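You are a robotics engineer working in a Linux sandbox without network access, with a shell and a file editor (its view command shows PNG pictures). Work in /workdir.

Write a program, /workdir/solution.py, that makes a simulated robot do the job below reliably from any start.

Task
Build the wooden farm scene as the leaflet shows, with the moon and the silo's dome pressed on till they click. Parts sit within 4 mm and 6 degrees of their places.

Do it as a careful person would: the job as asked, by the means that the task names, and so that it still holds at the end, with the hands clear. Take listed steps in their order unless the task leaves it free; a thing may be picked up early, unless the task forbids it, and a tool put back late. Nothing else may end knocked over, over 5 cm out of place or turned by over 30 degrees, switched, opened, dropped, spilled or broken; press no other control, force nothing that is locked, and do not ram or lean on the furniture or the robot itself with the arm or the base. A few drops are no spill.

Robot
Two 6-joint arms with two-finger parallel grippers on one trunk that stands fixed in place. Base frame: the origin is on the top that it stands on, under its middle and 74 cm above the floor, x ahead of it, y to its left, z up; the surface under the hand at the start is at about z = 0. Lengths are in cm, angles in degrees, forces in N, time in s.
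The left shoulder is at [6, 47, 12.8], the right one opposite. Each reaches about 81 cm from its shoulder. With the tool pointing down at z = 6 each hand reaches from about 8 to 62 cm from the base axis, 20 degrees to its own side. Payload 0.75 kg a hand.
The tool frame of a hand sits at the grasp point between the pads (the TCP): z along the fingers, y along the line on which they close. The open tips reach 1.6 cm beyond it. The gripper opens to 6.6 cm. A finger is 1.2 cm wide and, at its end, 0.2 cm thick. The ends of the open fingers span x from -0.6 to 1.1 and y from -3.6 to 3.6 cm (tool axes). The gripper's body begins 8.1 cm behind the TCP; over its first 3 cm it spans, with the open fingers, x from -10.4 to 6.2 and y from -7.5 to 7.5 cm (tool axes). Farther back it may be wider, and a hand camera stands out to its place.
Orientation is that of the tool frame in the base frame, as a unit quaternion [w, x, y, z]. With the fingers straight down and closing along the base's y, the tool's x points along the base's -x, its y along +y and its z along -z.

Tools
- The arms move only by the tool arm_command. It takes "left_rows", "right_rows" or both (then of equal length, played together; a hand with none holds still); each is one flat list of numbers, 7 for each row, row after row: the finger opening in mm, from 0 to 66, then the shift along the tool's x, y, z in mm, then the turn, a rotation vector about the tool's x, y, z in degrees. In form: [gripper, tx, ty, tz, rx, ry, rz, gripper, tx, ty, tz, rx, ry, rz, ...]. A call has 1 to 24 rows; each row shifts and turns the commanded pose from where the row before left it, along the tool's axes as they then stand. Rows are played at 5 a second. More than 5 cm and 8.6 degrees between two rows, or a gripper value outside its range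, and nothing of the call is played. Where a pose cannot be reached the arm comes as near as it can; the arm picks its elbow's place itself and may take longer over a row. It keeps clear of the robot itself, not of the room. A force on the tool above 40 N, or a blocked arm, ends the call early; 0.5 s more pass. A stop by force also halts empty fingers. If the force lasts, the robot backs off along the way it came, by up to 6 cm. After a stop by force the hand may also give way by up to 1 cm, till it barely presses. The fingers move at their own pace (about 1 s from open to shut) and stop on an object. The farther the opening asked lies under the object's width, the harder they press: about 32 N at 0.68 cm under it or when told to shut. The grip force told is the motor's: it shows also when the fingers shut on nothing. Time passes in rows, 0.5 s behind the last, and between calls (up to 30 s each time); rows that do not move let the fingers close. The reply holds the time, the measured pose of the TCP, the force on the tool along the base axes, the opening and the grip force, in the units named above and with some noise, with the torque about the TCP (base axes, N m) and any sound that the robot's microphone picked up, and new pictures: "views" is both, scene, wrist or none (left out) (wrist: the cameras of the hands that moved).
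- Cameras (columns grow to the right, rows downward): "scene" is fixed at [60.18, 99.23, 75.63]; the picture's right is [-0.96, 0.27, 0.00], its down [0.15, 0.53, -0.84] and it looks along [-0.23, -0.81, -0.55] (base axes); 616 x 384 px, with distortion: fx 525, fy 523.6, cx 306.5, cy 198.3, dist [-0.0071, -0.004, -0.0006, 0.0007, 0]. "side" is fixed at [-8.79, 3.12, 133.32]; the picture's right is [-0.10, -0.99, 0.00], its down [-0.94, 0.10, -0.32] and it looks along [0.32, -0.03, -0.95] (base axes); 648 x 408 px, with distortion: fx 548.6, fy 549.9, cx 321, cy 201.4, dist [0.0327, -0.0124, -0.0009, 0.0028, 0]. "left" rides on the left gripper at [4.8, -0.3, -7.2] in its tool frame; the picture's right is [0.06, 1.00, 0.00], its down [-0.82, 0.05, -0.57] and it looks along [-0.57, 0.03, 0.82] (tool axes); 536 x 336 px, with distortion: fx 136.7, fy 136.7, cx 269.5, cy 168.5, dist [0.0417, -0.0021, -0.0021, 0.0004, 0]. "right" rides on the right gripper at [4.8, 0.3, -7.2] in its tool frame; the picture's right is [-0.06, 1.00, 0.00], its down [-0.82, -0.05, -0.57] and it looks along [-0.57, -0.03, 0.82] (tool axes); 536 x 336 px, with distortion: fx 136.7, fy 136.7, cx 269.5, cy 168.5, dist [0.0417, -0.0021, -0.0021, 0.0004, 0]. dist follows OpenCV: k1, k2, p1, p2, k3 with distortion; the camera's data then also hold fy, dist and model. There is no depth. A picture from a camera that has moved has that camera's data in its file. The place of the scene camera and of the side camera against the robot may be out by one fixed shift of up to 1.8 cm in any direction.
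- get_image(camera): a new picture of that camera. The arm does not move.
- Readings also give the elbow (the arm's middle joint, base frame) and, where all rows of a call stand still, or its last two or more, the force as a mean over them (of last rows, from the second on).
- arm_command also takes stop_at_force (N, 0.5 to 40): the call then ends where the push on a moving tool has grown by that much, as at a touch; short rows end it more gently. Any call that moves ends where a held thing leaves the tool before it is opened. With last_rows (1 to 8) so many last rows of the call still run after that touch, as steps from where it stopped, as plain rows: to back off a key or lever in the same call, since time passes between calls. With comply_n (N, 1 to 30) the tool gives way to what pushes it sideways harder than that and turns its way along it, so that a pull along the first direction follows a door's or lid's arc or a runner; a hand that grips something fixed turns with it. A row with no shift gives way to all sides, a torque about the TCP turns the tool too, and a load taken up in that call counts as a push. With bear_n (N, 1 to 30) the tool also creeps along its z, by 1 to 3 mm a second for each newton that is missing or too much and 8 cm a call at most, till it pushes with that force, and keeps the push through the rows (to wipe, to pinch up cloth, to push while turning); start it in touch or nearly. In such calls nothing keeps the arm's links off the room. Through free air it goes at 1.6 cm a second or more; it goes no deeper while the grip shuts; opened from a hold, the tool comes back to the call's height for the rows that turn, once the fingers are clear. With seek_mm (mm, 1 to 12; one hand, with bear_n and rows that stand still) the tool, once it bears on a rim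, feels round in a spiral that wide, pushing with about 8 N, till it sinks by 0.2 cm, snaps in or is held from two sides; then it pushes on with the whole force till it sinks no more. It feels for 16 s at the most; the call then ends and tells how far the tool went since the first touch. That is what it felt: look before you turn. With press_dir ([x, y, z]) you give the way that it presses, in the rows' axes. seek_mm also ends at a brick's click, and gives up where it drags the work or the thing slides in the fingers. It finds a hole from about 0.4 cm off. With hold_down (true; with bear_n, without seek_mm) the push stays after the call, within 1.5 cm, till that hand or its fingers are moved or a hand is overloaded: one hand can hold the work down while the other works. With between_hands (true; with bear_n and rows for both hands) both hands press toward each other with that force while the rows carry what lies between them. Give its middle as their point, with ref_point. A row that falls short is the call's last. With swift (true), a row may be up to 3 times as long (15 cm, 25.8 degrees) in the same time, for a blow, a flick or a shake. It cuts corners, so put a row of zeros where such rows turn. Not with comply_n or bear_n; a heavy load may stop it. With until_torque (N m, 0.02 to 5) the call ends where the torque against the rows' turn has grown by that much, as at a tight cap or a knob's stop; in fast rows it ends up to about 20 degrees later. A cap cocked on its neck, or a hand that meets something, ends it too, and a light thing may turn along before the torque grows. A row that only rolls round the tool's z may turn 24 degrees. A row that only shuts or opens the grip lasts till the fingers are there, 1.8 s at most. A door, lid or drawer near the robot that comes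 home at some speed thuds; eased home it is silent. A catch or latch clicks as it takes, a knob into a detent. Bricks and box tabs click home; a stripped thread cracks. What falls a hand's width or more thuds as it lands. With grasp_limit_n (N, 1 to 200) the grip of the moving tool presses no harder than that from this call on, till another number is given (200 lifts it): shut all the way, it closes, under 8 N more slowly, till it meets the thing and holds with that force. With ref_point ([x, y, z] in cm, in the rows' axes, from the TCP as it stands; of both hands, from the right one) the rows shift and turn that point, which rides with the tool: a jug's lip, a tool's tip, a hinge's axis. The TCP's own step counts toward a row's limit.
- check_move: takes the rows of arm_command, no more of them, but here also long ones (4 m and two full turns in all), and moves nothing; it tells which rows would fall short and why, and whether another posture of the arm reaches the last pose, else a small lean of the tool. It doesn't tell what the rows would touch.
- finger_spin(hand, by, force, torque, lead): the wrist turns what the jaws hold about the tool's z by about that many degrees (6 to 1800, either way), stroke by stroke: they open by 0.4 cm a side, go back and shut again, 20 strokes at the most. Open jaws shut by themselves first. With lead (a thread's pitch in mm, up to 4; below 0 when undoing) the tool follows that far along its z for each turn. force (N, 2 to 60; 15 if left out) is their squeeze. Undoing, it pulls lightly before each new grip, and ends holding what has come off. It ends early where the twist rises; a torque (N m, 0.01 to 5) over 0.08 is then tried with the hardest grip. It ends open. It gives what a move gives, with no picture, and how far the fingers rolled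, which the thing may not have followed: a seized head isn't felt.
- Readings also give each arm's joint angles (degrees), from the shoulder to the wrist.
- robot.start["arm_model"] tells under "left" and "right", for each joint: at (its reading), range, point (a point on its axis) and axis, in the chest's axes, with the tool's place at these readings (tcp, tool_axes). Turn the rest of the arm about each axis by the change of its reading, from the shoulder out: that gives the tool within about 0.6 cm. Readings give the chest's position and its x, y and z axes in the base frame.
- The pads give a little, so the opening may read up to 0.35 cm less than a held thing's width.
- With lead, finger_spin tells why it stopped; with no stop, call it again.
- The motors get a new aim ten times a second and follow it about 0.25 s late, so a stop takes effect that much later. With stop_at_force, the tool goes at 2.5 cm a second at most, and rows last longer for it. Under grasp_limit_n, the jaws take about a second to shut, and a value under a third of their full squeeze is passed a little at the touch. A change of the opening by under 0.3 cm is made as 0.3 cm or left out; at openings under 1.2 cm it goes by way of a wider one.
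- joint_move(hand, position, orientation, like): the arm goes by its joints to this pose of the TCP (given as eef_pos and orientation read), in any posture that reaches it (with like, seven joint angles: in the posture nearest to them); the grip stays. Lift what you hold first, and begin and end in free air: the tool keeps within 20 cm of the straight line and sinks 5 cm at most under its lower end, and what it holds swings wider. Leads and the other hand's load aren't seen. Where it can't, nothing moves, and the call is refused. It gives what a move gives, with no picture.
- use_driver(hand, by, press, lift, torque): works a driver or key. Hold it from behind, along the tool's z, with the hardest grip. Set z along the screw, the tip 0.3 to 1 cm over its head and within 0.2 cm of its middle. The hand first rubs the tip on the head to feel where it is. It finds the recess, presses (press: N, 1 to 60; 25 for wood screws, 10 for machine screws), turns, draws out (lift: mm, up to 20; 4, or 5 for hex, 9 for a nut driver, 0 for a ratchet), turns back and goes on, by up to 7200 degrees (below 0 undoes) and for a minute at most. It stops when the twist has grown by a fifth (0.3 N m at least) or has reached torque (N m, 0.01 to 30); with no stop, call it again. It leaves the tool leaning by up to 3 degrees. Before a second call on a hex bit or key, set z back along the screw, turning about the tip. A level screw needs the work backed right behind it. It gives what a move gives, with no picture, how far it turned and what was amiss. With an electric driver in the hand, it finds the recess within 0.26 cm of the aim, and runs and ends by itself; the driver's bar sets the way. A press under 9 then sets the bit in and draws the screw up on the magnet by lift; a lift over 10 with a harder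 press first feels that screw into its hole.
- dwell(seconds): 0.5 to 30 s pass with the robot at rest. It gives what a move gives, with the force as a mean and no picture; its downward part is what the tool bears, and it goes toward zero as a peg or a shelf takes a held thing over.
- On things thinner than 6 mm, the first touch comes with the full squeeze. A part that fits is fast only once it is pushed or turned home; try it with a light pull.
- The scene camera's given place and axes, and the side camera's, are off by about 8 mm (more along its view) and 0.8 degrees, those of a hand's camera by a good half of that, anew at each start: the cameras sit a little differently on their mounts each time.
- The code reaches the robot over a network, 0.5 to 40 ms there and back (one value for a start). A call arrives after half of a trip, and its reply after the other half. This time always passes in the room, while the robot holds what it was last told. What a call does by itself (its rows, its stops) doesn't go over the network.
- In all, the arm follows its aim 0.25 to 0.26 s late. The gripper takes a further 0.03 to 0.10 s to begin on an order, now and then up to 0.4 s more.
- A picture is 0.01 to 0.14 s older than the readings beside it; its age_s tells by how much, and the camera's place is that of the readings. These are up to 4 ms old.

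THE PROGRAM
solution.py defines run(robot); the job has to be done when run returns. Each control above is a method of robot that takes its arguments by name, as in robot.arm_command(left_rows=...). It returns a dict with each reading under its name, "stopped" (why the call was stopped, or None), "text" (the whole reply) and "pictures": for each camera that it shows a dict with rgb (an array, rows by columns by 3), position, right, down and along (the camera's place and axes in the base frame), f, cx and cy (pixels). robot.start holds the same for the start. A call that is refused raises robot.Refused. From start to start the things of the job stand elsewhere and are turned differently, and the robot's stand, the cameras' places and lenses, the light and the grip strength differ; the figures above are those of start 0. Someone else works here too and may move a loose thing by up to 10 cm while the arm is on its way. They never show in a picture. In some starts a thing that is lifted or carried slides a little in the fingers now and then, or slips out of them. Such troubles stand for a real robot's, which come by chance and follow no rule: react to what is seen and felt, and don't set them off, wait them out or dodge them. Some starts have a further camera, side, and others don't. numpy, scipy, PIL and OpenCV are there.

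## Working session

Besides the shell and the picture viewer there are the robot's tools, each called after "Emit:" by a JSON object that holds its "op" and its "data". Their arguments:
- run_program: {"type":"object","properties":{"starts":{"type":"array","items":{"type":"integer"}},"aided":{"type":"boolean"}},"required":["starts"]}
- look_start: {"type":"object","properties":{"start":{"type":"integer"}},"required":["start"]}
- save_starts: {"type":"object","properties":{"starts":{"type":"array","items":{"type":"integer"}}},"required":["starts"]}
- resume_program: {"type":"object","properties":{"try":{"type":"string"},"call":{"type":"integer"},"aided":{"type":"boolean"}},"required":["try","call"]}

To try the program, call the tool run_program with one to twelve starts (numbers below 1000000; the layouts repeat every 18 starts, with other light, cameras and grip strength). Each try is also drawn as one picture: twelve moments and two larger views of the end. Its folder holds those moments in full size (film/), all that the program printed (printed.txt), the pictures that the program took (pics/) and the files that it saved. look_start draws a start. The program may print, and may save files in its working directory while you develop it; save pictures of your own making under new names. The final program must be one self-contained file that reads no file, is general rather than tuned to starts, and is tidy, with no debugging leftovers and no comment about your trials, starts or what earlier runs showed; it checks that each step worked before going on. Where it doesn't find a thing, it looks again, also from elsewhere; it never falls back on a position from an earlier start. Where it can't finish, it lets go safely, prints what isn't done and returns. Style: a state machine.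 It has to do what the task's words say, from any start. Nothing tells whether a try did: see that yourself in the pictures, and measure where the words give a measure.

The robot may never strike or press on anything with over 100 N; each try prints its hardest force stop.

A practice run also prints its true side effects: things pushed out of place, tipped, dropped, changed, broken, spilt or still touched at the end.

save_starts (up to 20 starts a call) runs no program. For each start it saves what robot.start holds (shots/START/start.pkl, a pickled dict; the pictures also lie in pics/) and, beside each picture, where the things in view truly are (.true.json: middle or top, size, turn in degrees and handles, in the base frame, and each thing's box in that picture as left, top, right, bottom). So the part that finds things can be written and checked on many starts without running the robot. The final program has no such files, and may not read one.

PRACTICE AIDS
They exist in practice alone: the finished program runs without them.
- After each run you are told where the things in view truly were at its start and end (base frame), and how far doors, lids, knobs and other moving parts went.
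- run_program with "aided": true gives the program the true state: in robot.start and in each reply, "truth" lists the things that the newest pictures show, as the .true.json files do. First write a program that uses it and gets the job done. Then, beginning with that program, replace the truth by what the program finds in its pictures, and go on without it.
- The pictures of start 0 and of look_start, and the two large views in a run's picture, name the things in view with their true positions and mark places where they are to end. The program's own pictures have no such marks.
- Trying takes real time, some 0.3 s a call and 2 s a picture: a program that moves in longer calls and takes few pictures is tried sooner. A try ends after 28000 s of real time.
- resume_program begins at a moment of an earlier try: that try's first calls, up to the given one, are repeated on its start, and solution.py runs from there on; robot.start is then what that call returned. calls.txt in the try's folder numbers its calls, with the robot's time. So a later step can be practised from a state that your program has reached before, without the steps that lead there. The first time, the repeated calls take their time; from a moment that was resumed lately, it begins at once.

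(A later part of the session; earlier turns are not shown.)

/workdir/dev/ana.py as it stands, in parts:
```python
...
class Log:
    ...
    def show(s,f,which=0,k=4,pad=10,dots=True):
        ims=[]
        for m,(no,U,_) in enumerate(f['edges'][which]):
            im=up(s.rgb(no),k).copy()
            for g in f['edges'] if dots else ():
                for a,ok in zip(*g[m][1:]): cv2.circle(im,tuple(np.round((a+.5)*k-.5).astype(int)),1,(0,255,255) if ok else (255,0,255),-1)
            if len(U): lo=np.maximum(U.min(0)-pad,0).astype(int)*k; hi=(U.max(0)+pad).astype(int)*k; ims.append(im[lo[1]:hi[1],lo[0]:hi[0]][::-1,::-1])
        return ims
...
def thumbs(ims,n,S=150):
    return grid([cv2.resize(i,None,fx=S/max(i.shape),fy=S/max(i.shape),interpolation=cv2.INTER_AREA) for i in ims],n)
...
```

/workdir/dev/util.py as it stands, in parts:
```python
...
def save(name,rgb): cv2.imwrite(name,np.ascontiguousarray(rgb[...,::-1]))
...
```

```bash
cd /workdir/dev; cat ana.py | head -80; ./w 051_start118 560 662 | head -60; ./w 051_start118 896 930
```

```text
"""offline analysis of harness logs"""
from util import *
exec(open('/workdir/dev/sol.py').read()+open('/workdir/dev/H.py').read())
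class Dummy:
    Refused=OSError
    def __init__(s,st): s.start=st
    def joint_move(s,**k): pass
class Log:
    def __init__(s,pat=''):
        s.dir=sorted(glob.glob(f'/workdir/runs/{pat}*'))[-1]; vars(s).update(pickle.load(open(s.dir+'/log.pkl','rb'))); s.j=None
        if 'pics' not in vars(s): s.pics=sum((pickle.load(open(f,'rb')) for f in sorted(glob.glob(s.dir+'/log0*.pkl'))),[])
    def job(s,snap):
        s.j=s.j or Job(Dummy(s.snaps[0]['start'])); restore(s.j,snap); return s.j
    def rgb(s,k): return cv2.imdecode(s.pics[k]['pic']['rgb'],1)
    def view(s,k):
        p=s.pics[k]; j=s.job(p['snap']); v=j.rig.view(j.rig.arms[p['hand']],{**p['pic'],'rgb':s.rgb(k)}); v.no=k%len(s.pics); return v
    def show(s,f,which=0,k=4,pad=10,dots=True):
        ims=[]
        for m,(no,U,_) in enumerate(f['edges'][which]):
            im=up(s.rgb(no),k).copy()
            for g in f['edges'] if dots else ():
                for a,ok in zip(*g[m][1:]): cv2.circle(im,tuple(np.round((a+.5)*k-.5).astype(int)),1,(0,255,255) if ok else (255,0,255),-1)
            if len(U): lo=np.maximum(U.min(0)-pad,0).astype(int)*k; hi=(U.max(0)+pad).astype(int)*k; ims.append(im[lo[1]:hi[1],lo[0]:hi[0]][::-1,::-1])
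        return ims
    def trace(s,a=0,b=1e9):
        for m in s.moves:
            if a<=m[1]<=b:
                if m[0]=='move': print(m[1],m[2][:3],m[3][0],'b' if m[4] else ' ',*[f'{x:5.2f}' for x in m[5]],'|',*[f'{x:3.0f}' for x in m[7]],'|',*([f'{x:5.2f}' for x in m[9][:3]]+[f'{x:4.1f}' for x in m[9][3:]] if m[9] is not None else []))
def thumbs(ims,n,S=150):
    return grid([cv2.resize(i,None,fx=S/max(i.shape),fy=S/max(i.shape),interpolation=cv2.INTER_AREA) for i in ims],n)
def ortho(L,f,T=None,x=(-3,3),z=(-.5,5),y=-.3,k=50,which=0):
    """front view of the fitted part in each picture of fit f"""
    T=f['poses'][which] if T is None else T; X,Z=np.meshgrid(np.arange(*x,1/k),np.arange(z[1],z[0],-1/k)); ims=[]
    for no,*_ in f['edges'][which]:
        v=L.view(no)
        if unit(T[:3,3]-v.pose[:3,3])@T[:3,1]<.25: continue
        im=(255*(sample(L.rgb(no),v.project(apply(T,np.dstack([X,X*0+y,Z]))))/255)**.6).astype('u1')
        im[(abs(X-X.round())<.5/k)&(abs(Z*10-(Z*10).round())<5/k)|(abs(Z-Z.round())<.5/k)&(abs(X*10-(X*10).round())<5/k)]=(255,255,0); ims.append(im)
    return ims
def why(j,p=None):
    S=j.scene; p=p or j.part; t=S.target(p); o=grasps(p); f=lambda st:[(round(float(c),1),s[0].arm.hand[0],round(180-tilt_of(s[0].tool))) for c,s in carries(j.arms,o,[st],2)]
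    print(p.name,p.centre,'tilt',round(tilt_of(p.pose)),'axis',p.pose[:3,2],'take',f(Station(p.pose@p.turns,Obstacles(S.things(p)),LIFT)),'put',f(t),'clearings',len(S.clearings(p)))
    for n,b in dict(bag=S.bag,leaflet=S.leaflet,mat=S.mat,rack=S.rack).items(): print(' without',n,f(Station(p.pose@p.turns,Obstacles(S.things(p,b)),LIFT)),end='')
    print(' free',f(Station(p.pose@p.turns,Obstacles(S.fixed),LIFT)))
== CARRY silo call 563
== INSERT silo call 568
in hand 0.77 100.75 [0.04 0.05 -0.01 -0.08 1.46 0.09]
measure 0.73 [-0.03 0.04 0. 0.19 -1.19 0.17] 0.88 [0.01 0.01 0.01 0.07 0.19 0.14]
hop [-0.04 -0.09 -0.05] [-0.04 0.06 -1.09]
in hand 0.65 84.50 [0.01 -0.01 0.01 -0.23 -1.14 -0.11]
measure 0.64 [-0.01 0.03 -0. -0. -0.27 0.04] 0.88 [-0. -0.02 -0.03 -0.01 -0.06 -0.15]
gone in [-0.01 -0.04 0.01] 0.08 1.69
== RELEASE silo call 587
== CHECK silo call 595
measure 0.85 [-0.36 0.12 0.11 0.71 -1.2 -1.3] 0.88 [-0.07 0.03 -0.01 -0.06 0.08 0.08]
CHECK 0.85 [-0.02 -0.04 0.03] 0.04 0.39
== CHOOSE silo call 597
== LOCATE barn call 597
located 0.74 [-0.08 -0.06 -0.03 -0.13 -0.42 0.09]
== PLAN barn call 609
plan left right False 5.11 (0, 0, 2.3)
== PICK barn call 609
again 0.83 118.98 135.00 [-0. 0.01 0.01 0.03 0.06 -0.11]
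grip 3.52 [-0.12 -0.07 -0.04 0.26 -0.37 0.25]
== HAND_OVER barn call 626
in hand 0.75 223.50 [-0.02 -0.05 -0.09 -0.26 0.64 0.25]
again 0.78 86.27 106.50 [-0.04 0.3 0.02 -0.06 0.01 -0.87]
grip 4.94 [-0. -0.04 0.08 0.13 -0.52 -0.05]
== CARRY barn call 657
== INSERT barn call 662
in hand 0.74 210.25 [-0.02 0.01 0.02 -0.33 -0.05 -0.02]
measure 0.68 [0.04 0.01 -0.09 -0.79 -1.61 -0.22] 0.88 [0.05 0.03 0.02 -0.11 -0.18 -0.18]
hop [-0.04 -0.02 0.84] [-0.18 0.07 0.83]
in hand 0.74 206.00 [-0.01 0.01 0.04 0.04 0.88 0.03]
measure 0.72 [0.02 0.02 -0.05 -0.57 -0.61 -0.01] 0.85 [0.03 0.04 -0.01 0.01 -0.1 0.12]
hop [-0.01 0.08 0.85] [-0.07 0.12 0.82]
in hand 0.74 207.25 [-0.03 0.01 0.05 -0.02 1.05 -0.14]
measure 0.70 [0.02 0.02 -0.05 -0.76 -0.84 -0.14] 0.86 [-0.03 -0.03 -0.01 -0.01 -0.04 -0.07]
hop [0.07 0.11 0.84] [0.06 0.12 0.85]
in hand 0.73 207.25 [-0.02 -0.01 0.07 -0.16 0.8 -0.12]
measure 0.69 [0.02 0.01 -0.07 -0.81 -1.13 -0.16] 0.86 [0.02 -0.02 0.02 0.02 0.02 -0.06]
hop [0.19 0.06 0.82] [0.2 1.13 0.37]
in hand 0.57 168.00 [-0.43 -0.04 -0.31 0.44 20.53 -0.66]
measure 0.56 [-0.22 -0. 0.22 -0.12 2.32 -0.01] 0.79 [-0.02 0.02 -0. -0.05 0.09 0.09]
hop [0.18 0.37 0.7] [0.1 0.86 0.2]
in hand 0.58 219.00 [-0.9 0.03 0.22 -0.49 25.42 -0.63]
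measure 0.57 [-0. 0.02 0.01 -0.55 0.12 -0.39] 0.78 [0.08 -0.01 -0.03 -0.04 0.13 0.31]
SETBACK INSERT barn the barn has shifted in the fingers 
== CARRY barn call 896
== INSERT barn call 901
in hand 0.76 185.75 [0.04 -0.03 -0.01 -0. -0.1 -0.08]
measure 0.73 [0.01 -0.03 -0.06 0.12 -0.37 -0.13] 0.89 [-0.03 -0.08 -0.03 0.42 -0.07 -0.06]
hop [-0. 0. 0.1] [0.04 0.07 -1.02]
in hand 0.63 180.25 [-0.01 0. -0.05 0.31 0.54 0.09]
measure 0.62 [-0.01 -0.03 0.02 0.42 0.43 0.01] 0.90 [0. -0.03 0.02 0.15 -0.01 0.15]
gone in [0.02 0.02 0.06] 0.07 0.61
== RELEASE barn call 918
== CHECK barn call 926
measure 0.76 [0.03 0.02 -0.01 -0.27 -0.62 -0.08] 0.94 [0. 0.03 0.03 -0.04 -0.13 -0.01]
CHECK 0.76 [0.02 0.05 -0.03] 0.05 0.55
== CHOOSE barn call 928
== LOCATE house roof call 928
located 0.73 [-0.03 -0.01 0.01 -0.17 0.2 -0.39]
```

```bash
cd /workdir/dev; cat > t1.py <<'E'
from ana import *
L=Log('051_start118')
print(L.fits[0].keys(), L.pics[0].keys())
ks=[k for k,p in enumerate(L.pics) if 597<=p['call']<=905]
print([(k,L.pics[k]['call'],L.pics[k]['hand'][0]) for k in ks])
E
python3 t1.py; sed -n 1,228p src/b_kit.py | grep -n -i "barn" 
```

```text
dict_keys(['calls', 'by', 'part', 'poses', 'edges']) dict_keys(['calls', 'hand', 'pic', 'snap'])
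23:PEGS = {"barn": (-6.2, -0.8), "house": (5.2, -1.4), "silo": (-1.2, 0.5)}
29:          "barn": ([(x, -1.8, 1.42 + slope * x) for x in np.linspace(-1, 1, 7) for slope in (-1.06, 1.06)],
47:    shape.paint(rectangle(*PEGS["barn"], 5, 3.6), top, "red", "grass").box(1, 1, 0, 1.1, "wood", PEGS["barn"])
147:        flips = 4 if name == "barn" else 2 if name in (*PEGS, "moon") else 1
214:    add("barn", building_shape(5, 3.6, 3.6, "red"), shift(*PEGS["barn"]), 1.1, 1, across(5, 3.6, 2.3))
220:    add("barn roof", Shape().slab(gambrel, 4, "maroon"), shift(z=3.6), 0.8, 2, [((0, 0, 1.4), EY, 4)], "barn")Traceback (most recent call last):
  File "/workdir/dev/t1.py", line 4, in <module>
    ks=[k for k,p in enumerate(L.pics) if 597<=p['call']<=905]
                                               ~^^^^^^^^
KeyError: 'call'
```

```bash
cd /workdir/dev; sed -i "s/'call'/'calls'/g" t1.py; python3 t1.py; cat src/b_kit.py
```

```text
dict_keys(['calls', 'by', 'part', 'poses', 'edges']) dict_keys(['calls', 'hand', 'pic', 'snap'])
[(97, 597, 'l'), (98, 606, 'l'), (99, 609, 'l'), (100, 613, 'l'), (101, 632, 'r'), (102, 633, 'l'), (103, 637, 'r'), (104, 665, 'r'), (105, 666, 'l'), (106, 674, 'r'), (107, 675, 'l'), (108, 683, 'r'), (109, 684, 'l'), (110, 692, 'r'), (111, 693, 'l'), (112, 703, 'r'), (113, 704, 'l'), (114, 716, 'r'), (115, 717, 'l'), (116, 723, 'l'), (117, 724, 'r'), (118, 727, 'l'), (119, 728, 'r'), (120, 735, 'l'), (121, 736, 'r'), (122, 743, 'l'), (123, 744, 'r'), (124, 748, 'l'), (125, 775, 'l'), (126, 776, 'r'), (127, 787, 'l'), (128, 788, 'r'), (129, 799, 'l'), (130, 800, 'r'), (131, 809, 'l'), (132, 810, 'r'), (133, 816, 'l'), (134, 817, 'r'), (135, 820, 'r'), (136, 821, 'l'), (137, 844, 'l'), (138, 847, 'l'), (139, 853, 'r'), (140, 871, 'l'), (141, 872, 'r'), (142, 877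, 'l'), (143, 904, 'l'), (144, 905, 'r')]


class Body:
    play = 0.1, 0.1, 0.1, 0.5, 0.5, 3

    def __init__(self, shape, place=None):
        self.shape, self.pose = shape, place

    @property
    def centre(self):
        return apply(self.pose, self.shape.centre)


# ---------------------------------------------------------------- the kit
# In a part's own axes x runs to the right, y to the back and z up from its lowest point.

MAT, DECK, BOARD, TAB, HOLE = 0.6, 3.2, 0.6, 1.2, 1.33
SLOTS = {"sky": (0, 7.8, 12), "wide hill": (0, 5.3, 9.6), "green hill": (-5.5, 3.2, 6), "ploughed hill": (5.5, 3.2, 4.8),
         "cow": (0, -7.2, 2.2), "left fence": (-7.5, -7.6, 3.6), "right fence": (7.5, -7.6, 3.6)}
RACK = {"sky": (0, 7.5), "wide hill": (0, 0), "green hill": (-6.5, -6.5), "ploughed hill": (6.5, -6.5),
        "cow": (0, -19.5), "left fence": (-6, -13), "right fence": (5, -13)}
HOLES = {"tall fir": (10, 0.6), "left fir": (-10, -4.6), "right fir": (10, -4.6), "autumn tree": (1.2, -3.6)}
PEGS = {"barn": (-6.2, -0.8), "house": (5.2, -1.4), "silo": (-1.2, 0.5)}
CLICKING = "moon", "dome"
# Spots on the doors and windows, spots on the wall beside them, and how the tones of the two differ.
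FRONTS = {"house": ([(x, -1.6, z) for x in (-1.15, 1.15) for z in (1.25, 2.85)] + [(0, -1.6, 1)],
                    [(x, -1.6, 2.05) for x in (-1.15, 1.15)] + [(x, -1.6, 3.65) for x in (-1.15, 0, 1.15)] + [(0, -1.6, 2.85)],
                    (-1.0, 0.15, 0)),
          "barn": ([(x, -1.8, 1.42 + slope * x) for x in np.linspace(-1, 1, 7) for slope in (-1.06, 1.06)],
                   [(x, -1.8, z) for x in (-1.9, 1.9) for z in (0.7, 1.5, 2.3, 3.1)], (0.15, -0.4, 0))}
# The fingers can hold the plinth between its back edge and the slot of either small hill.
PLINTH_GRIPS, PLINTH_SPAN = [shift(x, 6.36, -0.8) for x in (-4.5, 5.2)], 5.67
MOON_PEG = shift(3.5, -BOARD / 2, 12.25) @ turn(EX, 90)


def front(depth):
    return shift(y=-depth / 2) @ turn(EX, 90)


def plinth_shape():
    """The plinth, with its origin in the middle of its top."""
    shape, top = Shape().box(24, 18.4, MAT - DECK, 0, "wood", top="grass"), np.eye(4)
    for x, y, length in SLOTS.values():
        shape.paint(rectangle(x, y, length + 0.06, BOARD + 0.06), top, "hole", "grass")
    for x, y in HOLES.values():
        shape.paint(circle(x, y, 0.43, 12), top, "hole", "grass")
    shape.paint(rectangle(*PEGS["barn"], 5, 3.6), top, "red", "grass").box(1, 1, 0, 1.1, "wood", PEGS["barn"])
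    shape.paint(rectangle(*PEGS["house"], 4.2, 3.2), top, "white", "grass").box(1, 1, 0, 1.1, "wood", PEGS["house"])
    shape.paint(circle(*PEGS["silo"], 1.3), top, "grey", "grass")
    shape.lathe([(0.4, 0), (0.4, 0.95), (0.3, 1.1)], "wood", shift(*PEGS["silo"]), 12)
    return shape.paint([(-6.62, -2.65), (-5.99, -4.88), (-3.55, -6.83), (-3.31, -9.2), (-2.08, -9.2), (-2.4, -6.22),
                        (-4.94, -4.19), (-5.37, -2.65)], top, "sand", "grass").done()


def rack_shape():
    """The holders on the mat, with the origin on the table under the wide hill's."""
    shape = Shape()
    for name, at in RACK.items():
        shape.box(SLOTS[name][2] + 1.3, 2, MAT, MAT + TAB, "wood", at)
    for at in ((47, 6), (53, 6), (59, 6), (63.5, -0.5)):
        shape.box(2.4, 2.4, MAT, MAT + TAB, "wood", at)
    return shape.done()


def table_things():
    """The mat, and the room to leave for the leaflet, the walls and the kit's bag, in the rack's axes."""
    mat = Shape().box(80, 34, -2, MAT, "mat", (27, -6.6))
    leaflet = Shape().loft([[(x, 13, 0), (x, 30, 0), (x, 28.6, 27)] for x in (1, 53)], "white")
    leaflet.box(10, 120, 0, 80, "white", (97, -20)).box(150, 10, 0, 80, "white", (25, 38))
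    leaflet.box(30, 70, 0, 7, "white", (-50, 0)).box(30, 24, 0, 30, "white", (-60, 22))
    bag = Shape().loft([[(*p, z) for p in circle(81, y, r, 10)] for y, r, z in ((-1.5, 11, 0), (-1, 9.5, 4), (1, 5.5, 13))], "grey")
    return mat.done(5), leaflet.done(20), bag.done(20)


def fixtures():
    """The table, the mast and the room that the robot keeps free round the arms' feet, in the base frame."""
    shapes = [Shape().box(110, 170, -5, 0, "table", (35, 0)), Shape().lathe([(6, 0), (6, 70)], "black", sides=8)]
    half = [(11.1, -5.5), (11.1, 5.5), (6, 10.6), (-6, 10.6)]
    for side in (-47, 47):
        shapes.append(Shape().loft([[(k * x, k * y, z) for k in (1, -1) for x, y in half] for z in (0, 9.4)], "black", shift(6, side)))
    return [(shape.done(50), np.eye(4)) for shape in shapes]


def board_shape(name, colour, width, top, pieces=1):
    shape = Shape().slab(rectangle(0, TAB / 2, SLOTS[name][2], TAB), BOARD, colour)
    cuts = np.linspace(-width / 2, width / 2, pieces + 1)
    for left, right in zip(cuts, cuts[1:]):
        crest = [(x, top(x)) for x in np.linspace(right, left, 12 // pieces + 2)]
        shape.slab([(left, TAB), (right, TAB)] + crest, BOARD, colour)
    return shape


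def fence_shape():
    shape = Shape().slab(rectangle(0, TAB / 2, 3.6, TAB), BOARD, "white")
    for x in np.linspace(-2.4, 2.4, 5):
        shape.slab([(x - 0.6, TAB), (x + 0.6, TAB), (x + 0.6, 3.3), (x, 4), (x - 0.6, 3.3)], BOARD, "white")
    return shape


def cow_shape():
    shape = Shape().slab([(-1.36, TAB), (1.77, TAB), (1.77, 3.65), (1.59, 4.13), (-0.93, 4.13), (-1.48, 3.17)], BOARD, "black")
    shape.slab([(-1.48, 3.17), (-0.93, 4.13), (-1.42, 4.7), (-2.25, 4.33), (-2.5, 3.72)], BOARD, "black")
    for spot in ((-0.62, 2.98, 0.43), (0.68, 3.25, 0.54)):
        shape.paint(circle(*spot, 12), front(BOARD), "white", "black")
    shape.paint(rectangle(0.1, 1.3, 1.9, 2.2), front(BOARD + 0.05), "moss", "black")
    return shape.slab(rectangle(0, TAB / 2, 2.2, TAB), BOARD, "black")


def socket(shape, colour, square):
    """Adds the hole under a part."""
    return shape.paint(rectangle(0, 0, 1.06, 1.06) if square else circle(0, 0, 0.42, 12), turn(EX, 180), "black", colour)


def building_shape(width, depth, height, colour):
    return socket(Shape().box(width, depth, 0, height, colour).box(1, 1, height, height + 0.8, "wood"), colour, True)


def tree_shape(crown, colour):
    return Shape().lathe([(0.33, 0), (0.4, 0.1), (0.4, crown[0][1])], "bark", sides=12).lathe(crown, colour, sides=16)


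def fir_shape(height, colour):
    upper = zip((1.14, 1.07, 0.95, 0.83, 0.6, 0.35, 0.06), np.linspace(3.3, height, 7))
    return tree_shape([(0.6, 2), (0.8, 2.3), (1.08, 2.7), *upper], colour)


def ball(radius, middle, lowest):
    return [(radius * np.cos(a), middle + radius * np.sin(a)) for a in np.arange(lowest, 90, 14) * DEG]


class Part(Body):
    """A piece of the kit.

    seat is its place on the piece that carries it, which it reaches along its own -z over depth.
    It is the same after 1/turns of a full turn, and looks much the same after each of its flips.
    pinches are (point, axis, width) for the fingers. If it swivels, it can turn every way between them.
    """

    def __init__(self, name, shape, carrier, seat, depth, turns, pinches):
        super().__init__(shape.done())
        self.name, self.carrier, self.seat, self.depth, self.pinches = name, carrier, seat, depth, pinches
        self.turns = np.array([turn(EZ, 360 * k / turns) for k in range(turns)])
        self.round, self.long, self.swivels = turns > 4, name in SLOTS and shape.radius > 5, name == "autumn tree"
        number = np.argmax([np.prod(solid.high - solid.low) for solid in shape.solids])
        self.bulk = Solid(shape.corners) if name in SLOTS else shape.solids[number]
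        self.colour = next(colour for _, _, colour, owner in shape.faces if owner == number)
        flips = 4 if name == "barn" else 2 if name in (*PEGS, "moon") else 1
        self.flips = [shift(*self.bulk.centre) @ turn(EX, 360 * k / flips) @ shift(*-self.bulk.centre) for k in range(flips)]
        self.seated = self.clicked = self.doubtful = False
        self.last_seen, self.false_leads = None, []
        if name in SLOTS or name in HOLES:
            self.play = 0.15, 0.15, 0.1, 3, 3 if name in HOLES else 0.3, 1

    @property
    def goal(self):
        under = self.carrier
        return (under.goal if isinstance(under, Part) and not under.seated else under.pose) @ self.seat

    @property
    def misfit(self):
        """By how many cm and degrees the part is off its place."""
        off = inv(self.goal) @ self.pose
        turned = tilt_of(off) if self.round else min(norm(rotvec(off @ T)) for T in self.turns) / DEG
        return norm(apply(off, self.shape.centre) - self.shape.centre), turned

    @property
    def perched(self):
        """Whether this is the dome, sitting on its peg and ready to be pressed."""
        x, y, z = apply(inv(self.goal) @ self.pose, self.shape.centre) - self.shape.centre
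        return self.name == "dome" and np.hypot(x, y) < 0.35 and z < 0.6

    @property
    def twist(self):
        """By how many degrees the play of a roof, added to that of its building, has turned it on the plinth."""
        return abs(wrap(yaw_of(self.pose) - yaw_of(self.carrier.carrier.pose), 180)) if "roof" in self.name else 0

    @property
    def sits_right(self):
        away, askew = self.misfit
        if self.name in CLICKING:
            return self.clicked and away < 0.8
        return away < 0.4 and (inv(self.goal) @ self.pose)[2, 3] < 0.3 and askew < 5.5 and self.twist < 4


def kit(plinth):
    """The parts in the order of the leaflet."""
    parts = {}

    def add(name, shape, seat, depth, turns, pinches, on=None):
        parts[name] = Part(name, shape, parts[on] if on else plinth, seat, depth, turns, pinches)

    def flat(name, shape, spots, edgewise=(), turns=1):
        add(name, shape, shift(*SLOTS[name][:2], -TAB), TAB, turns, [*edgewise, *(((x, 0, z), EY, BOARD) for x, z in spots)])

    def across(width, depth, *heights):
        return [((0, 0, z), axis, size) for z in heights for axis, size in ((EX, width), (EY, depth))]

    def tree(name, shape, height, width):
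        add(name, shape, shift(*HOLES[name], -HOLE), HOLE, 24, [((0, 0, height), EY, width)])

    sky = board_shape("sky", "navy", 21, lambda x: 15.5 - 2.2 * (x / 10.5) ** 2)
    flat("sky", sky.lathe([(0.4, 0), (0.4, 0.7)], "wood", MOON_PEG, 12), [(0, 13.8), (-2, 13.7), (-4, 13.5), (8.5, 12.5)])
    add("moon", socket(Shape().lathe([(1.7, 0), (1.7, 1.1), (1.64, 1.22)], "cream"), "cream", False), MOON_PEG, 0.7, 24,
        [((0, 0, z), EY, 3.4) for z in (0.65, 0.85)], "sky")
    flat("wide hill", board_shape("wide hill", "lime", 21, lambda x: 8.5 - 0.9 * np.sin(x / 4), 4),
         [(-9.3, 7.9), (-8.7, 7.6), (-9.1, 6.8), (9.2, 6.8), (-1, 7.4)])
    flat("ploughed hill", board_shape("ploughed hill", "soil", 10, lambda x: 5.5 - 2.8 * ((x - 5) / 10) ** 2),
         [(4.2, 4.7), (3.9, 4.4), (4, 3.7), (0.5, 3.7), (-2, 2.8)], [((1.2, 0, 2.6), EZ, 5.2)])
    flat("green hill", board_shape("green hill", "pine", 10, lambda x: 6.1 - 3.2 * ((x + 5) / 10) ** 2),
         [(-4.2, 5.3), (-3.9, 5), (-4, 4.2), (-0.5, 4.2), (2.5, 2.9)], [((-1.2, 0, 2.87), EZ, 5.75)])
    add("house", building_shape(4.2, 3.2, 4, "white"), shift(*PEGS["house"]), 1.1, 1, across(4.2, 3.2, 2.6))
    add("silo", socket(Shape().lathe([(1.3, 0), (1.3, 6)], "grey").lathe([(0.4, 6), (0.4, 6.7)], "wood", sides=12), "grey", False),
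        shift(*PEGS["silo"]), 1.1, 24, [((0, 0, 4.6), EY, 2.6)])
    add("barn", building_shape(5, 3.6, 3.6, "red"), shift(*PEGS["barn"]), 1.1, 1, across(5, 3.6, 2.3))
    add("house roof", Shape().slab([(-2.4, 0), (2.4, 0), (2.4, 0.9), (0, 2.9), (-2.4, 0.9)], 3.6, "slate"),
        shift(z=4), 0.8, 2, [((0, 0, 1.3), EY, 3.6)], "house")
    add("dome", Shape().lathe([(1.45, 0)] + ball(1.45, 0.85, 0), "teal"), shift(z=6), 0.7, 24,
        [((0, 0, 0.7), EY, 2.9)], "silo")
    gambrel = [(-2.8, 0), (2.8, 0), (2.8, 0.9), (1.75, 2.25), (0, 2.9), (-1.75, 2.25), (-2.8, 0.9)]
    add("barn roof", Shape().slab(gambrel, 4, "maroon"), shift(z=3.6), 0.8, 2, [((0, 0, 1.4), EY, 4)], "barn")
    tree("tall fir", fir_shape(8.8, "pine"), 3.4, 2.25)
    tree("left fir", fir_shape(6.8, "fir"), 3.3, 2.25)
    tree("right fir", fir_shape(6.8, "fir"), 3.3, 2.25)
    tree("autumn tree", tree_shape(ball(1.4, 4, -70), "orange"), 4, 2.8)
    flat("cow", cow_shape(), [(0.1, 2.9), (-1.8, 3.95)], [((0.18, 0, 1.9), EX, 3.2)])
    for name in ("left fence", "right fence"):
        flat(name, fence_shape(), [(0, 2.6), (2.3, 2.6)], [((x, 0, 2.6), EZ, 2.8) for x in (-2.4, 2.4)] + [((0, 0, 2.2), EX, 6)], 2)
    return parts
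```

```bash
cd /workdir/dev; cat util.py | head -40; cat > t1.py <<'E'
from ana import *
L=Log('051_start118')
fs=[f for f in L.fits if f['part']=='barn' and 597<=f['calls']<=905]
seen={}
for f in fs: seen[f['calls']]=f
print([(c,f['by']) for c,f in seen.items()])
ims=[]
for c in (609,633,666,776,847,905):
    f=[f for f in fs if f['calls']==c][0]
    ims+=L.show(f,dots=False,pad=18)
Image.fromarray(thumbs(ims,4,240)).save('o.png')
E
python3 t1.py
```

```text
import numpy as np, cv2, pickle, json, glob
def load_start(s): return pickle.load(open(f'/workdir/shots/{s}/start.pkl','rb'))
def K(p): return np.array([[p['f'],0,p['cx']],[0,p.get('fy',p['f']),p['cy']],[0,0,1.]])
def Rc(p): return np.array([p['right'],p['down'],p['along']]).T
def ray(p,uv):
    x=cv2.undistortPoints(np.array(uv,float).reshape(-1,1,2),K(p),np.array(p['dist'],float)).reshape(-1,2)
    d=np.c_[x,np.ones(len(x))]@Rc(p).T
    return d/np.linalg.norm(d,axis=1)[:,None]
def onz(p,uv,z):
    d=ray(p,uv); o=np.array(p['position']); return o+d*((z-o[2])/d[:,2])[:,None]
def tri(obs):
    A=np.zeros((3,3));b=np.zeros(3)
    for p,uv in obs:
        d=ray(p,uv)[0];M=np.eye(3)-np.outer(d,d);A+=M;b+=M@np.array(p['position'])
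    return np.linalg.solve(A,b)
def truth(s):
    seen={}
    for f in sorted(glob.glob(f'/workdir/shots/{s}/pics/*.true.json')):
        for t in json.load(open(f))['things']:
            seen[(t['name'],tuple(t['centre']))]=t
    return list(seen.values())
def save(name,rgb): cv2.imwrite(name,np.ascontiguousarray(rgb[...,::-1]))
def up(im,k): return cv2.resize(im,None,fx=k,fy=k,interpolation=cv2.INTER_CUBIC)
def grid(ims,n):
    h=max(i.shape[0] for i in ims); w=max(i.shape[1] for i in ims)
    ims=[np.pad(i,((0,h-i.shape[0]),(0,w-i.shape[1]),(0,0))) for i in ims]
    while len(ims)%n: ims.append(np.zeros_like(ims[0]))
    return np.vstack([np.hstack(ims[i:i+n]) for i in range(0,len(ims),n)])
def plot(xys,W=230,H=200,eq=False):
    im=np.full((H,W,3),255,'u1'); A=np.vstack([np.c_[x,y] for x,y in xys]); lo,hi=A.min(0),A.max(0)+1e-9
    if eq: m=np.abs(A).max(); lo,hi=np.array([-m,-m]),np.array([m,m])
    f=lambda P:((P-lo)/(hi-lo)*[W-10,10-H]+[5,H-5]).round().astype('i4')
    o=f(np.zeros(2)); cv2.line(im,(0,int(o[1])),(W,int(o[1])),(200,200,200)); cv2.line(im,(int(o[0]),0),(int(o[0]),H),(200,200,200))
    for (x,y),c in zip(xys,[(200,0,0),(0,140,0),(0,0,220),(0,0,0),(200,0,200),(0,170,170)]*9):
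        P=f(np.c_[x,y]); cv2.polylines(im,[P],False,c)
        for p in P: cv2.circle(im,tuple(map(int,p)),1,c,-1)
    cv2.putText(im,f'x{lo[0]:.2f}..{hi[0]:.2f} y{lo[1]:.2f}..{hi[1]:.2f}',(2,10),0,.33,(0,0,0)); return im
[(609, '<genexpr>'), (613, 'seize'), (633, 'find_in_hand'), (637, 'seize'), (666, 'measure'), (675, 'measure'), (684, 'measure'), (693, 'measure'), (704, 'measure'), (717, 'measure'), (724, 'refind_plinth'), (728, 'find_in_hand'), (736, 'find_in_hand'), (744, 'find_in_hand'), (748, 'seize'), (776, 'measure'), (788, 'measure'), (800, 'measure'), (810, 'measure'), (817, 'refind_plinth'), (821, 'find_in_hand'), (847, '<genexpr>'), (853, 'seize'), (872, 'find_in_hand'), (877, 'seize'), (905, 'measure')]Traceback (most recent call last):
  File "/workdir/dev/t1.py", line 11, in <module>
    Image.fromarray(thumbs(ims,4,240)).save('o.png')
    ^^^^^
NameError: name 'Image' is not defined. Did you mean: 'make'?
```

```bash
cd /workdir/dev; sed -i "s/Image.fromarray(\(.*\)).save('o.png')/save('o.png',\1)/" t1.py; python3 t1.py >/dev/null
```

```text
(no output)
```

View /workdir/dev/o.png

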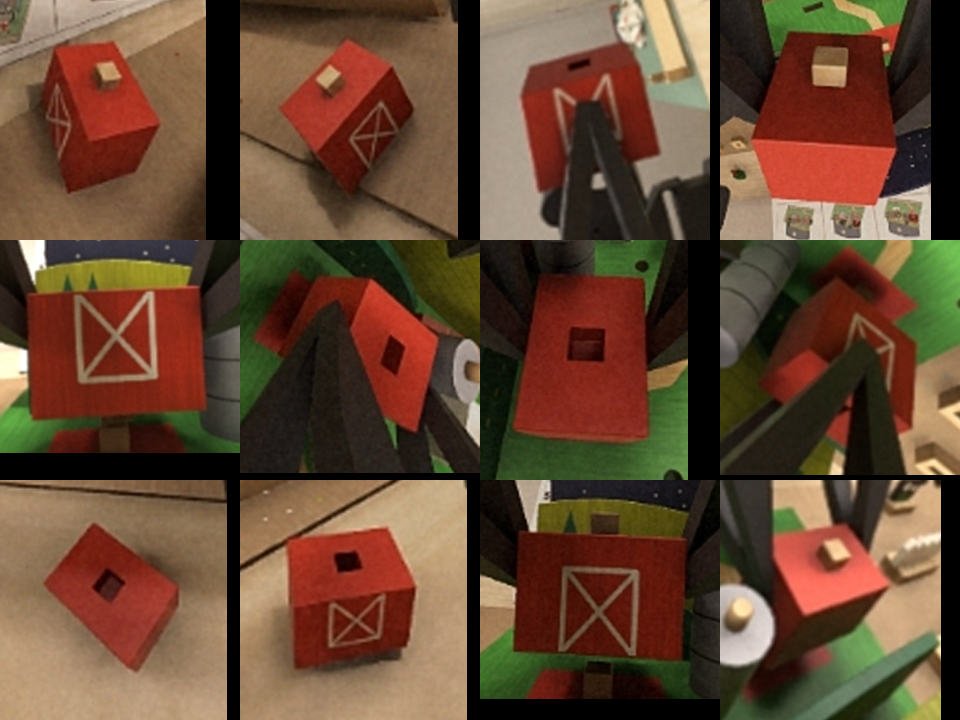

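```bash
cd /workdir/dev; grep -n "^def \|^class " src/d_see.py; sed -n '/^def resemblance/,$p' src/d_see.py
```

```text
37:def likeness(tone, colour, distinct=False, shaded=False):
52:class View:
85:def sample(image, pixels):
89:def distance(points, bodies):
93:def unhidden(eye, points, bodies, grow=0.08):
107:class Edges:
188:class Guess:
215:def fit(views, guesses, others, reaches, step=2, places=None):
247:def best_fit(views, shape, starts, spread, others, frame=None):
256:def hole_evidence(place, views):
263:def refind(part, place, views, others):
281:def green_patch(view):
296:def sight_plinth(view, shape, expected=None):
312:def colour_cast(views, mat, others):
322:def rests(part):
339:def showing(views, point, others, most=4):
350:def blots(views, colour, radius, points, most):
372:def resemblance(guess, colour):
383:def front_evidence(part, views, others):
397:def search(part, views, ground, others):
426:def sight_rack(views, parts, others):
def resemblance(guess, colour):
    """How well a fitted guess shows both its edges and its colour."""
    inner, palette = [], {colour} | guess.shape.paints - {"black"}
    for e in guess.edges:
        own = e.at[e.outline & (e.before == colour)]
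        if len(own):
            tones = sample(e.view.tone, (own + (own.mean(0) - own) * 0.35)[None])[0]
            inner.append(np.max([likeness(tones, c) + likeness(tones, c, shaded=True) for c in palette], 0) / 2)
    return guess.quality * np.sqrt(np.concatenate(inner).mean()) if inner else 0


def front_evidence(part, views, others):
    """Above zero if a building shows its door or its bare back as its pose has them, below zero if it is turned round."""
    *spots, contrast = (np.array(entry) for entry in FRONTS[part.name])
    evidence = 0
    for view, (sign, T) in itertools.product(views, ((1, part.pose), (-1, part.pose @ turn(EZ, 180)))):
        eye, groups = view.pose[:3, 3], [apply(T, points) for points in spots]
        facing = unit(groups[0].mean(0) - eye) @ T[:3, 1]
        seen = [view.inside(view.project(points)) & unhidden(eye, points, view.screens + others) for points in groups]
        if facing > 0.25 and min(share.mean() for share in seen) > 0.35:
            mark, wall = (sample(view.tone, view.project(points[share])[None])[0].mean(0) for points, share in zip(groups, seen))
            evidence += sign * facing * np.clip((mark - wall) @ contrast / (contrast @ contrast) - 0.4, -0.4, 0.4)
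    return evidence


def search(part, views, ground, others):
    """Looks for a part on these points of the ground. Returns its resemblance and its pose."""
    def merit(guess):
        sunk = max(0, max(-0.4, spot[2] - 1) - apply(guess.pose, part.shape.corners)[:, 2].min())
        free = distance(apply(guess.pose, [part.bulk.centre]), others)[0] > 0
        misled = sum(norm(lead - spot) < 5 for lead in part.false_leads)
        return free * (resemblance(guess, part.colour) - 0.06 * bool(number) - 0.1 * misled - sunk)

    best = 0, None
    spread, reaches = ((1, 1, 0.6, 8, 8, 15), (10, 7, 5, 3, 3)) if part.name in SLOTS else ((1, 1, 0.3, 4, 4, 15), (5, 3, 3))
    for number, rest in enumerate(rests(part)):
        *middle, height = apply(rest, part.bulk.centre)
        span = 1 if part.round and abs(rest[2, 2]) > 0.99 else 180 if number == 0 and part.name not in SLOTS else 360
        for spot in ground[blots(views, part.colour, np.median(part.bulk.high - part.bulk.low) / 2, ground + height * EZ, 4 if number else 7)]:
            near = showing(views, spot + height * EZ, others)
            guesses = [Guess(part.shape, shift(*spot) @ turn(EZ, yaw) @ inv(shift(*middle)) @ rest, spread, shift(*spot + height * EZ))
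                       for yaw in range(0, span, 30) if near]
            for guess in guesses:
                fit(near, [guess], others, reaches, 3)
            for guess in sorted(guesses, key=lambda g: -g.quality)[:2]:
                fit(near, [guess], others, (3, 2, 2, 1.5))
                if number and max(0.3, best[0] - 0.05) < merit(guess) < PLAIN:
                    guess = max(guess, refind(part, guess.pose, near, others), key=merit)
                best = max(best, (merit(guess), guess.pose), key=lambda b: b[0])
        if best[0] > PLAIN:
            break
    return best


def sight_rack(views, parts, others):
    """Finds the row of holders by the boards that stand in them. Returns the best guess."""
    cell, low = 0.5, np.array([0, -60])
    ground = np.mgrid[0:150, 0:240].transpose(1, 2, 0) * cell + low
    origins, yaws = ground[40:120:2, 30:210:2].reshape(-1, 2), np.arange(0, 360, 6)
    merit, filled = np.zeros((len(yaws), len(origins))), Shape()
    for name, at in RACK.items():
        filled.join(parts[name].shape, shift(*at, MAT))
    for name, height, span in (("sky", 12.5, (-10, 10)), ("wide hill", 7.5, (-10, 10)),
                               ("green hill", 4.5, (-4.5, 2)), ("ploughed hill", 4.2, (-2.5, 4.5))):
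        seen = []
        for view in views:
            pixels = view.project(np.insert(ground, 2, height, axis=2))
            seen.append(view.inside(pixels) * likeness(sample(view.tone, pixels), parts[name].colour))
        seen = np.log(np.mean(seen, 0) + 0.1)
        for (k, yaw), x in itertools.product(enumerate(yaws), np.linspace(*span, 7)):
            i, j = ((origins + apply(turn(EZ, yaw), (RACK[name][0] + x, RACK[name][1], 0))[:2] - low) / cell).round().astype(int).T
            merit[k] += seen[i, j]
    k, i = np.unravel_index(merit.argmax(), merit.shape)
    guess = Guess(filled.done(), shift(*origins[i]) @ turn(EZ, yaws[k]), (2, 2, 0.1, 0.1, 0.1, 6))
    fit(views, [guess], others, (10, 6, 4, 3, 2, 1.5), 3)
    return guess
```

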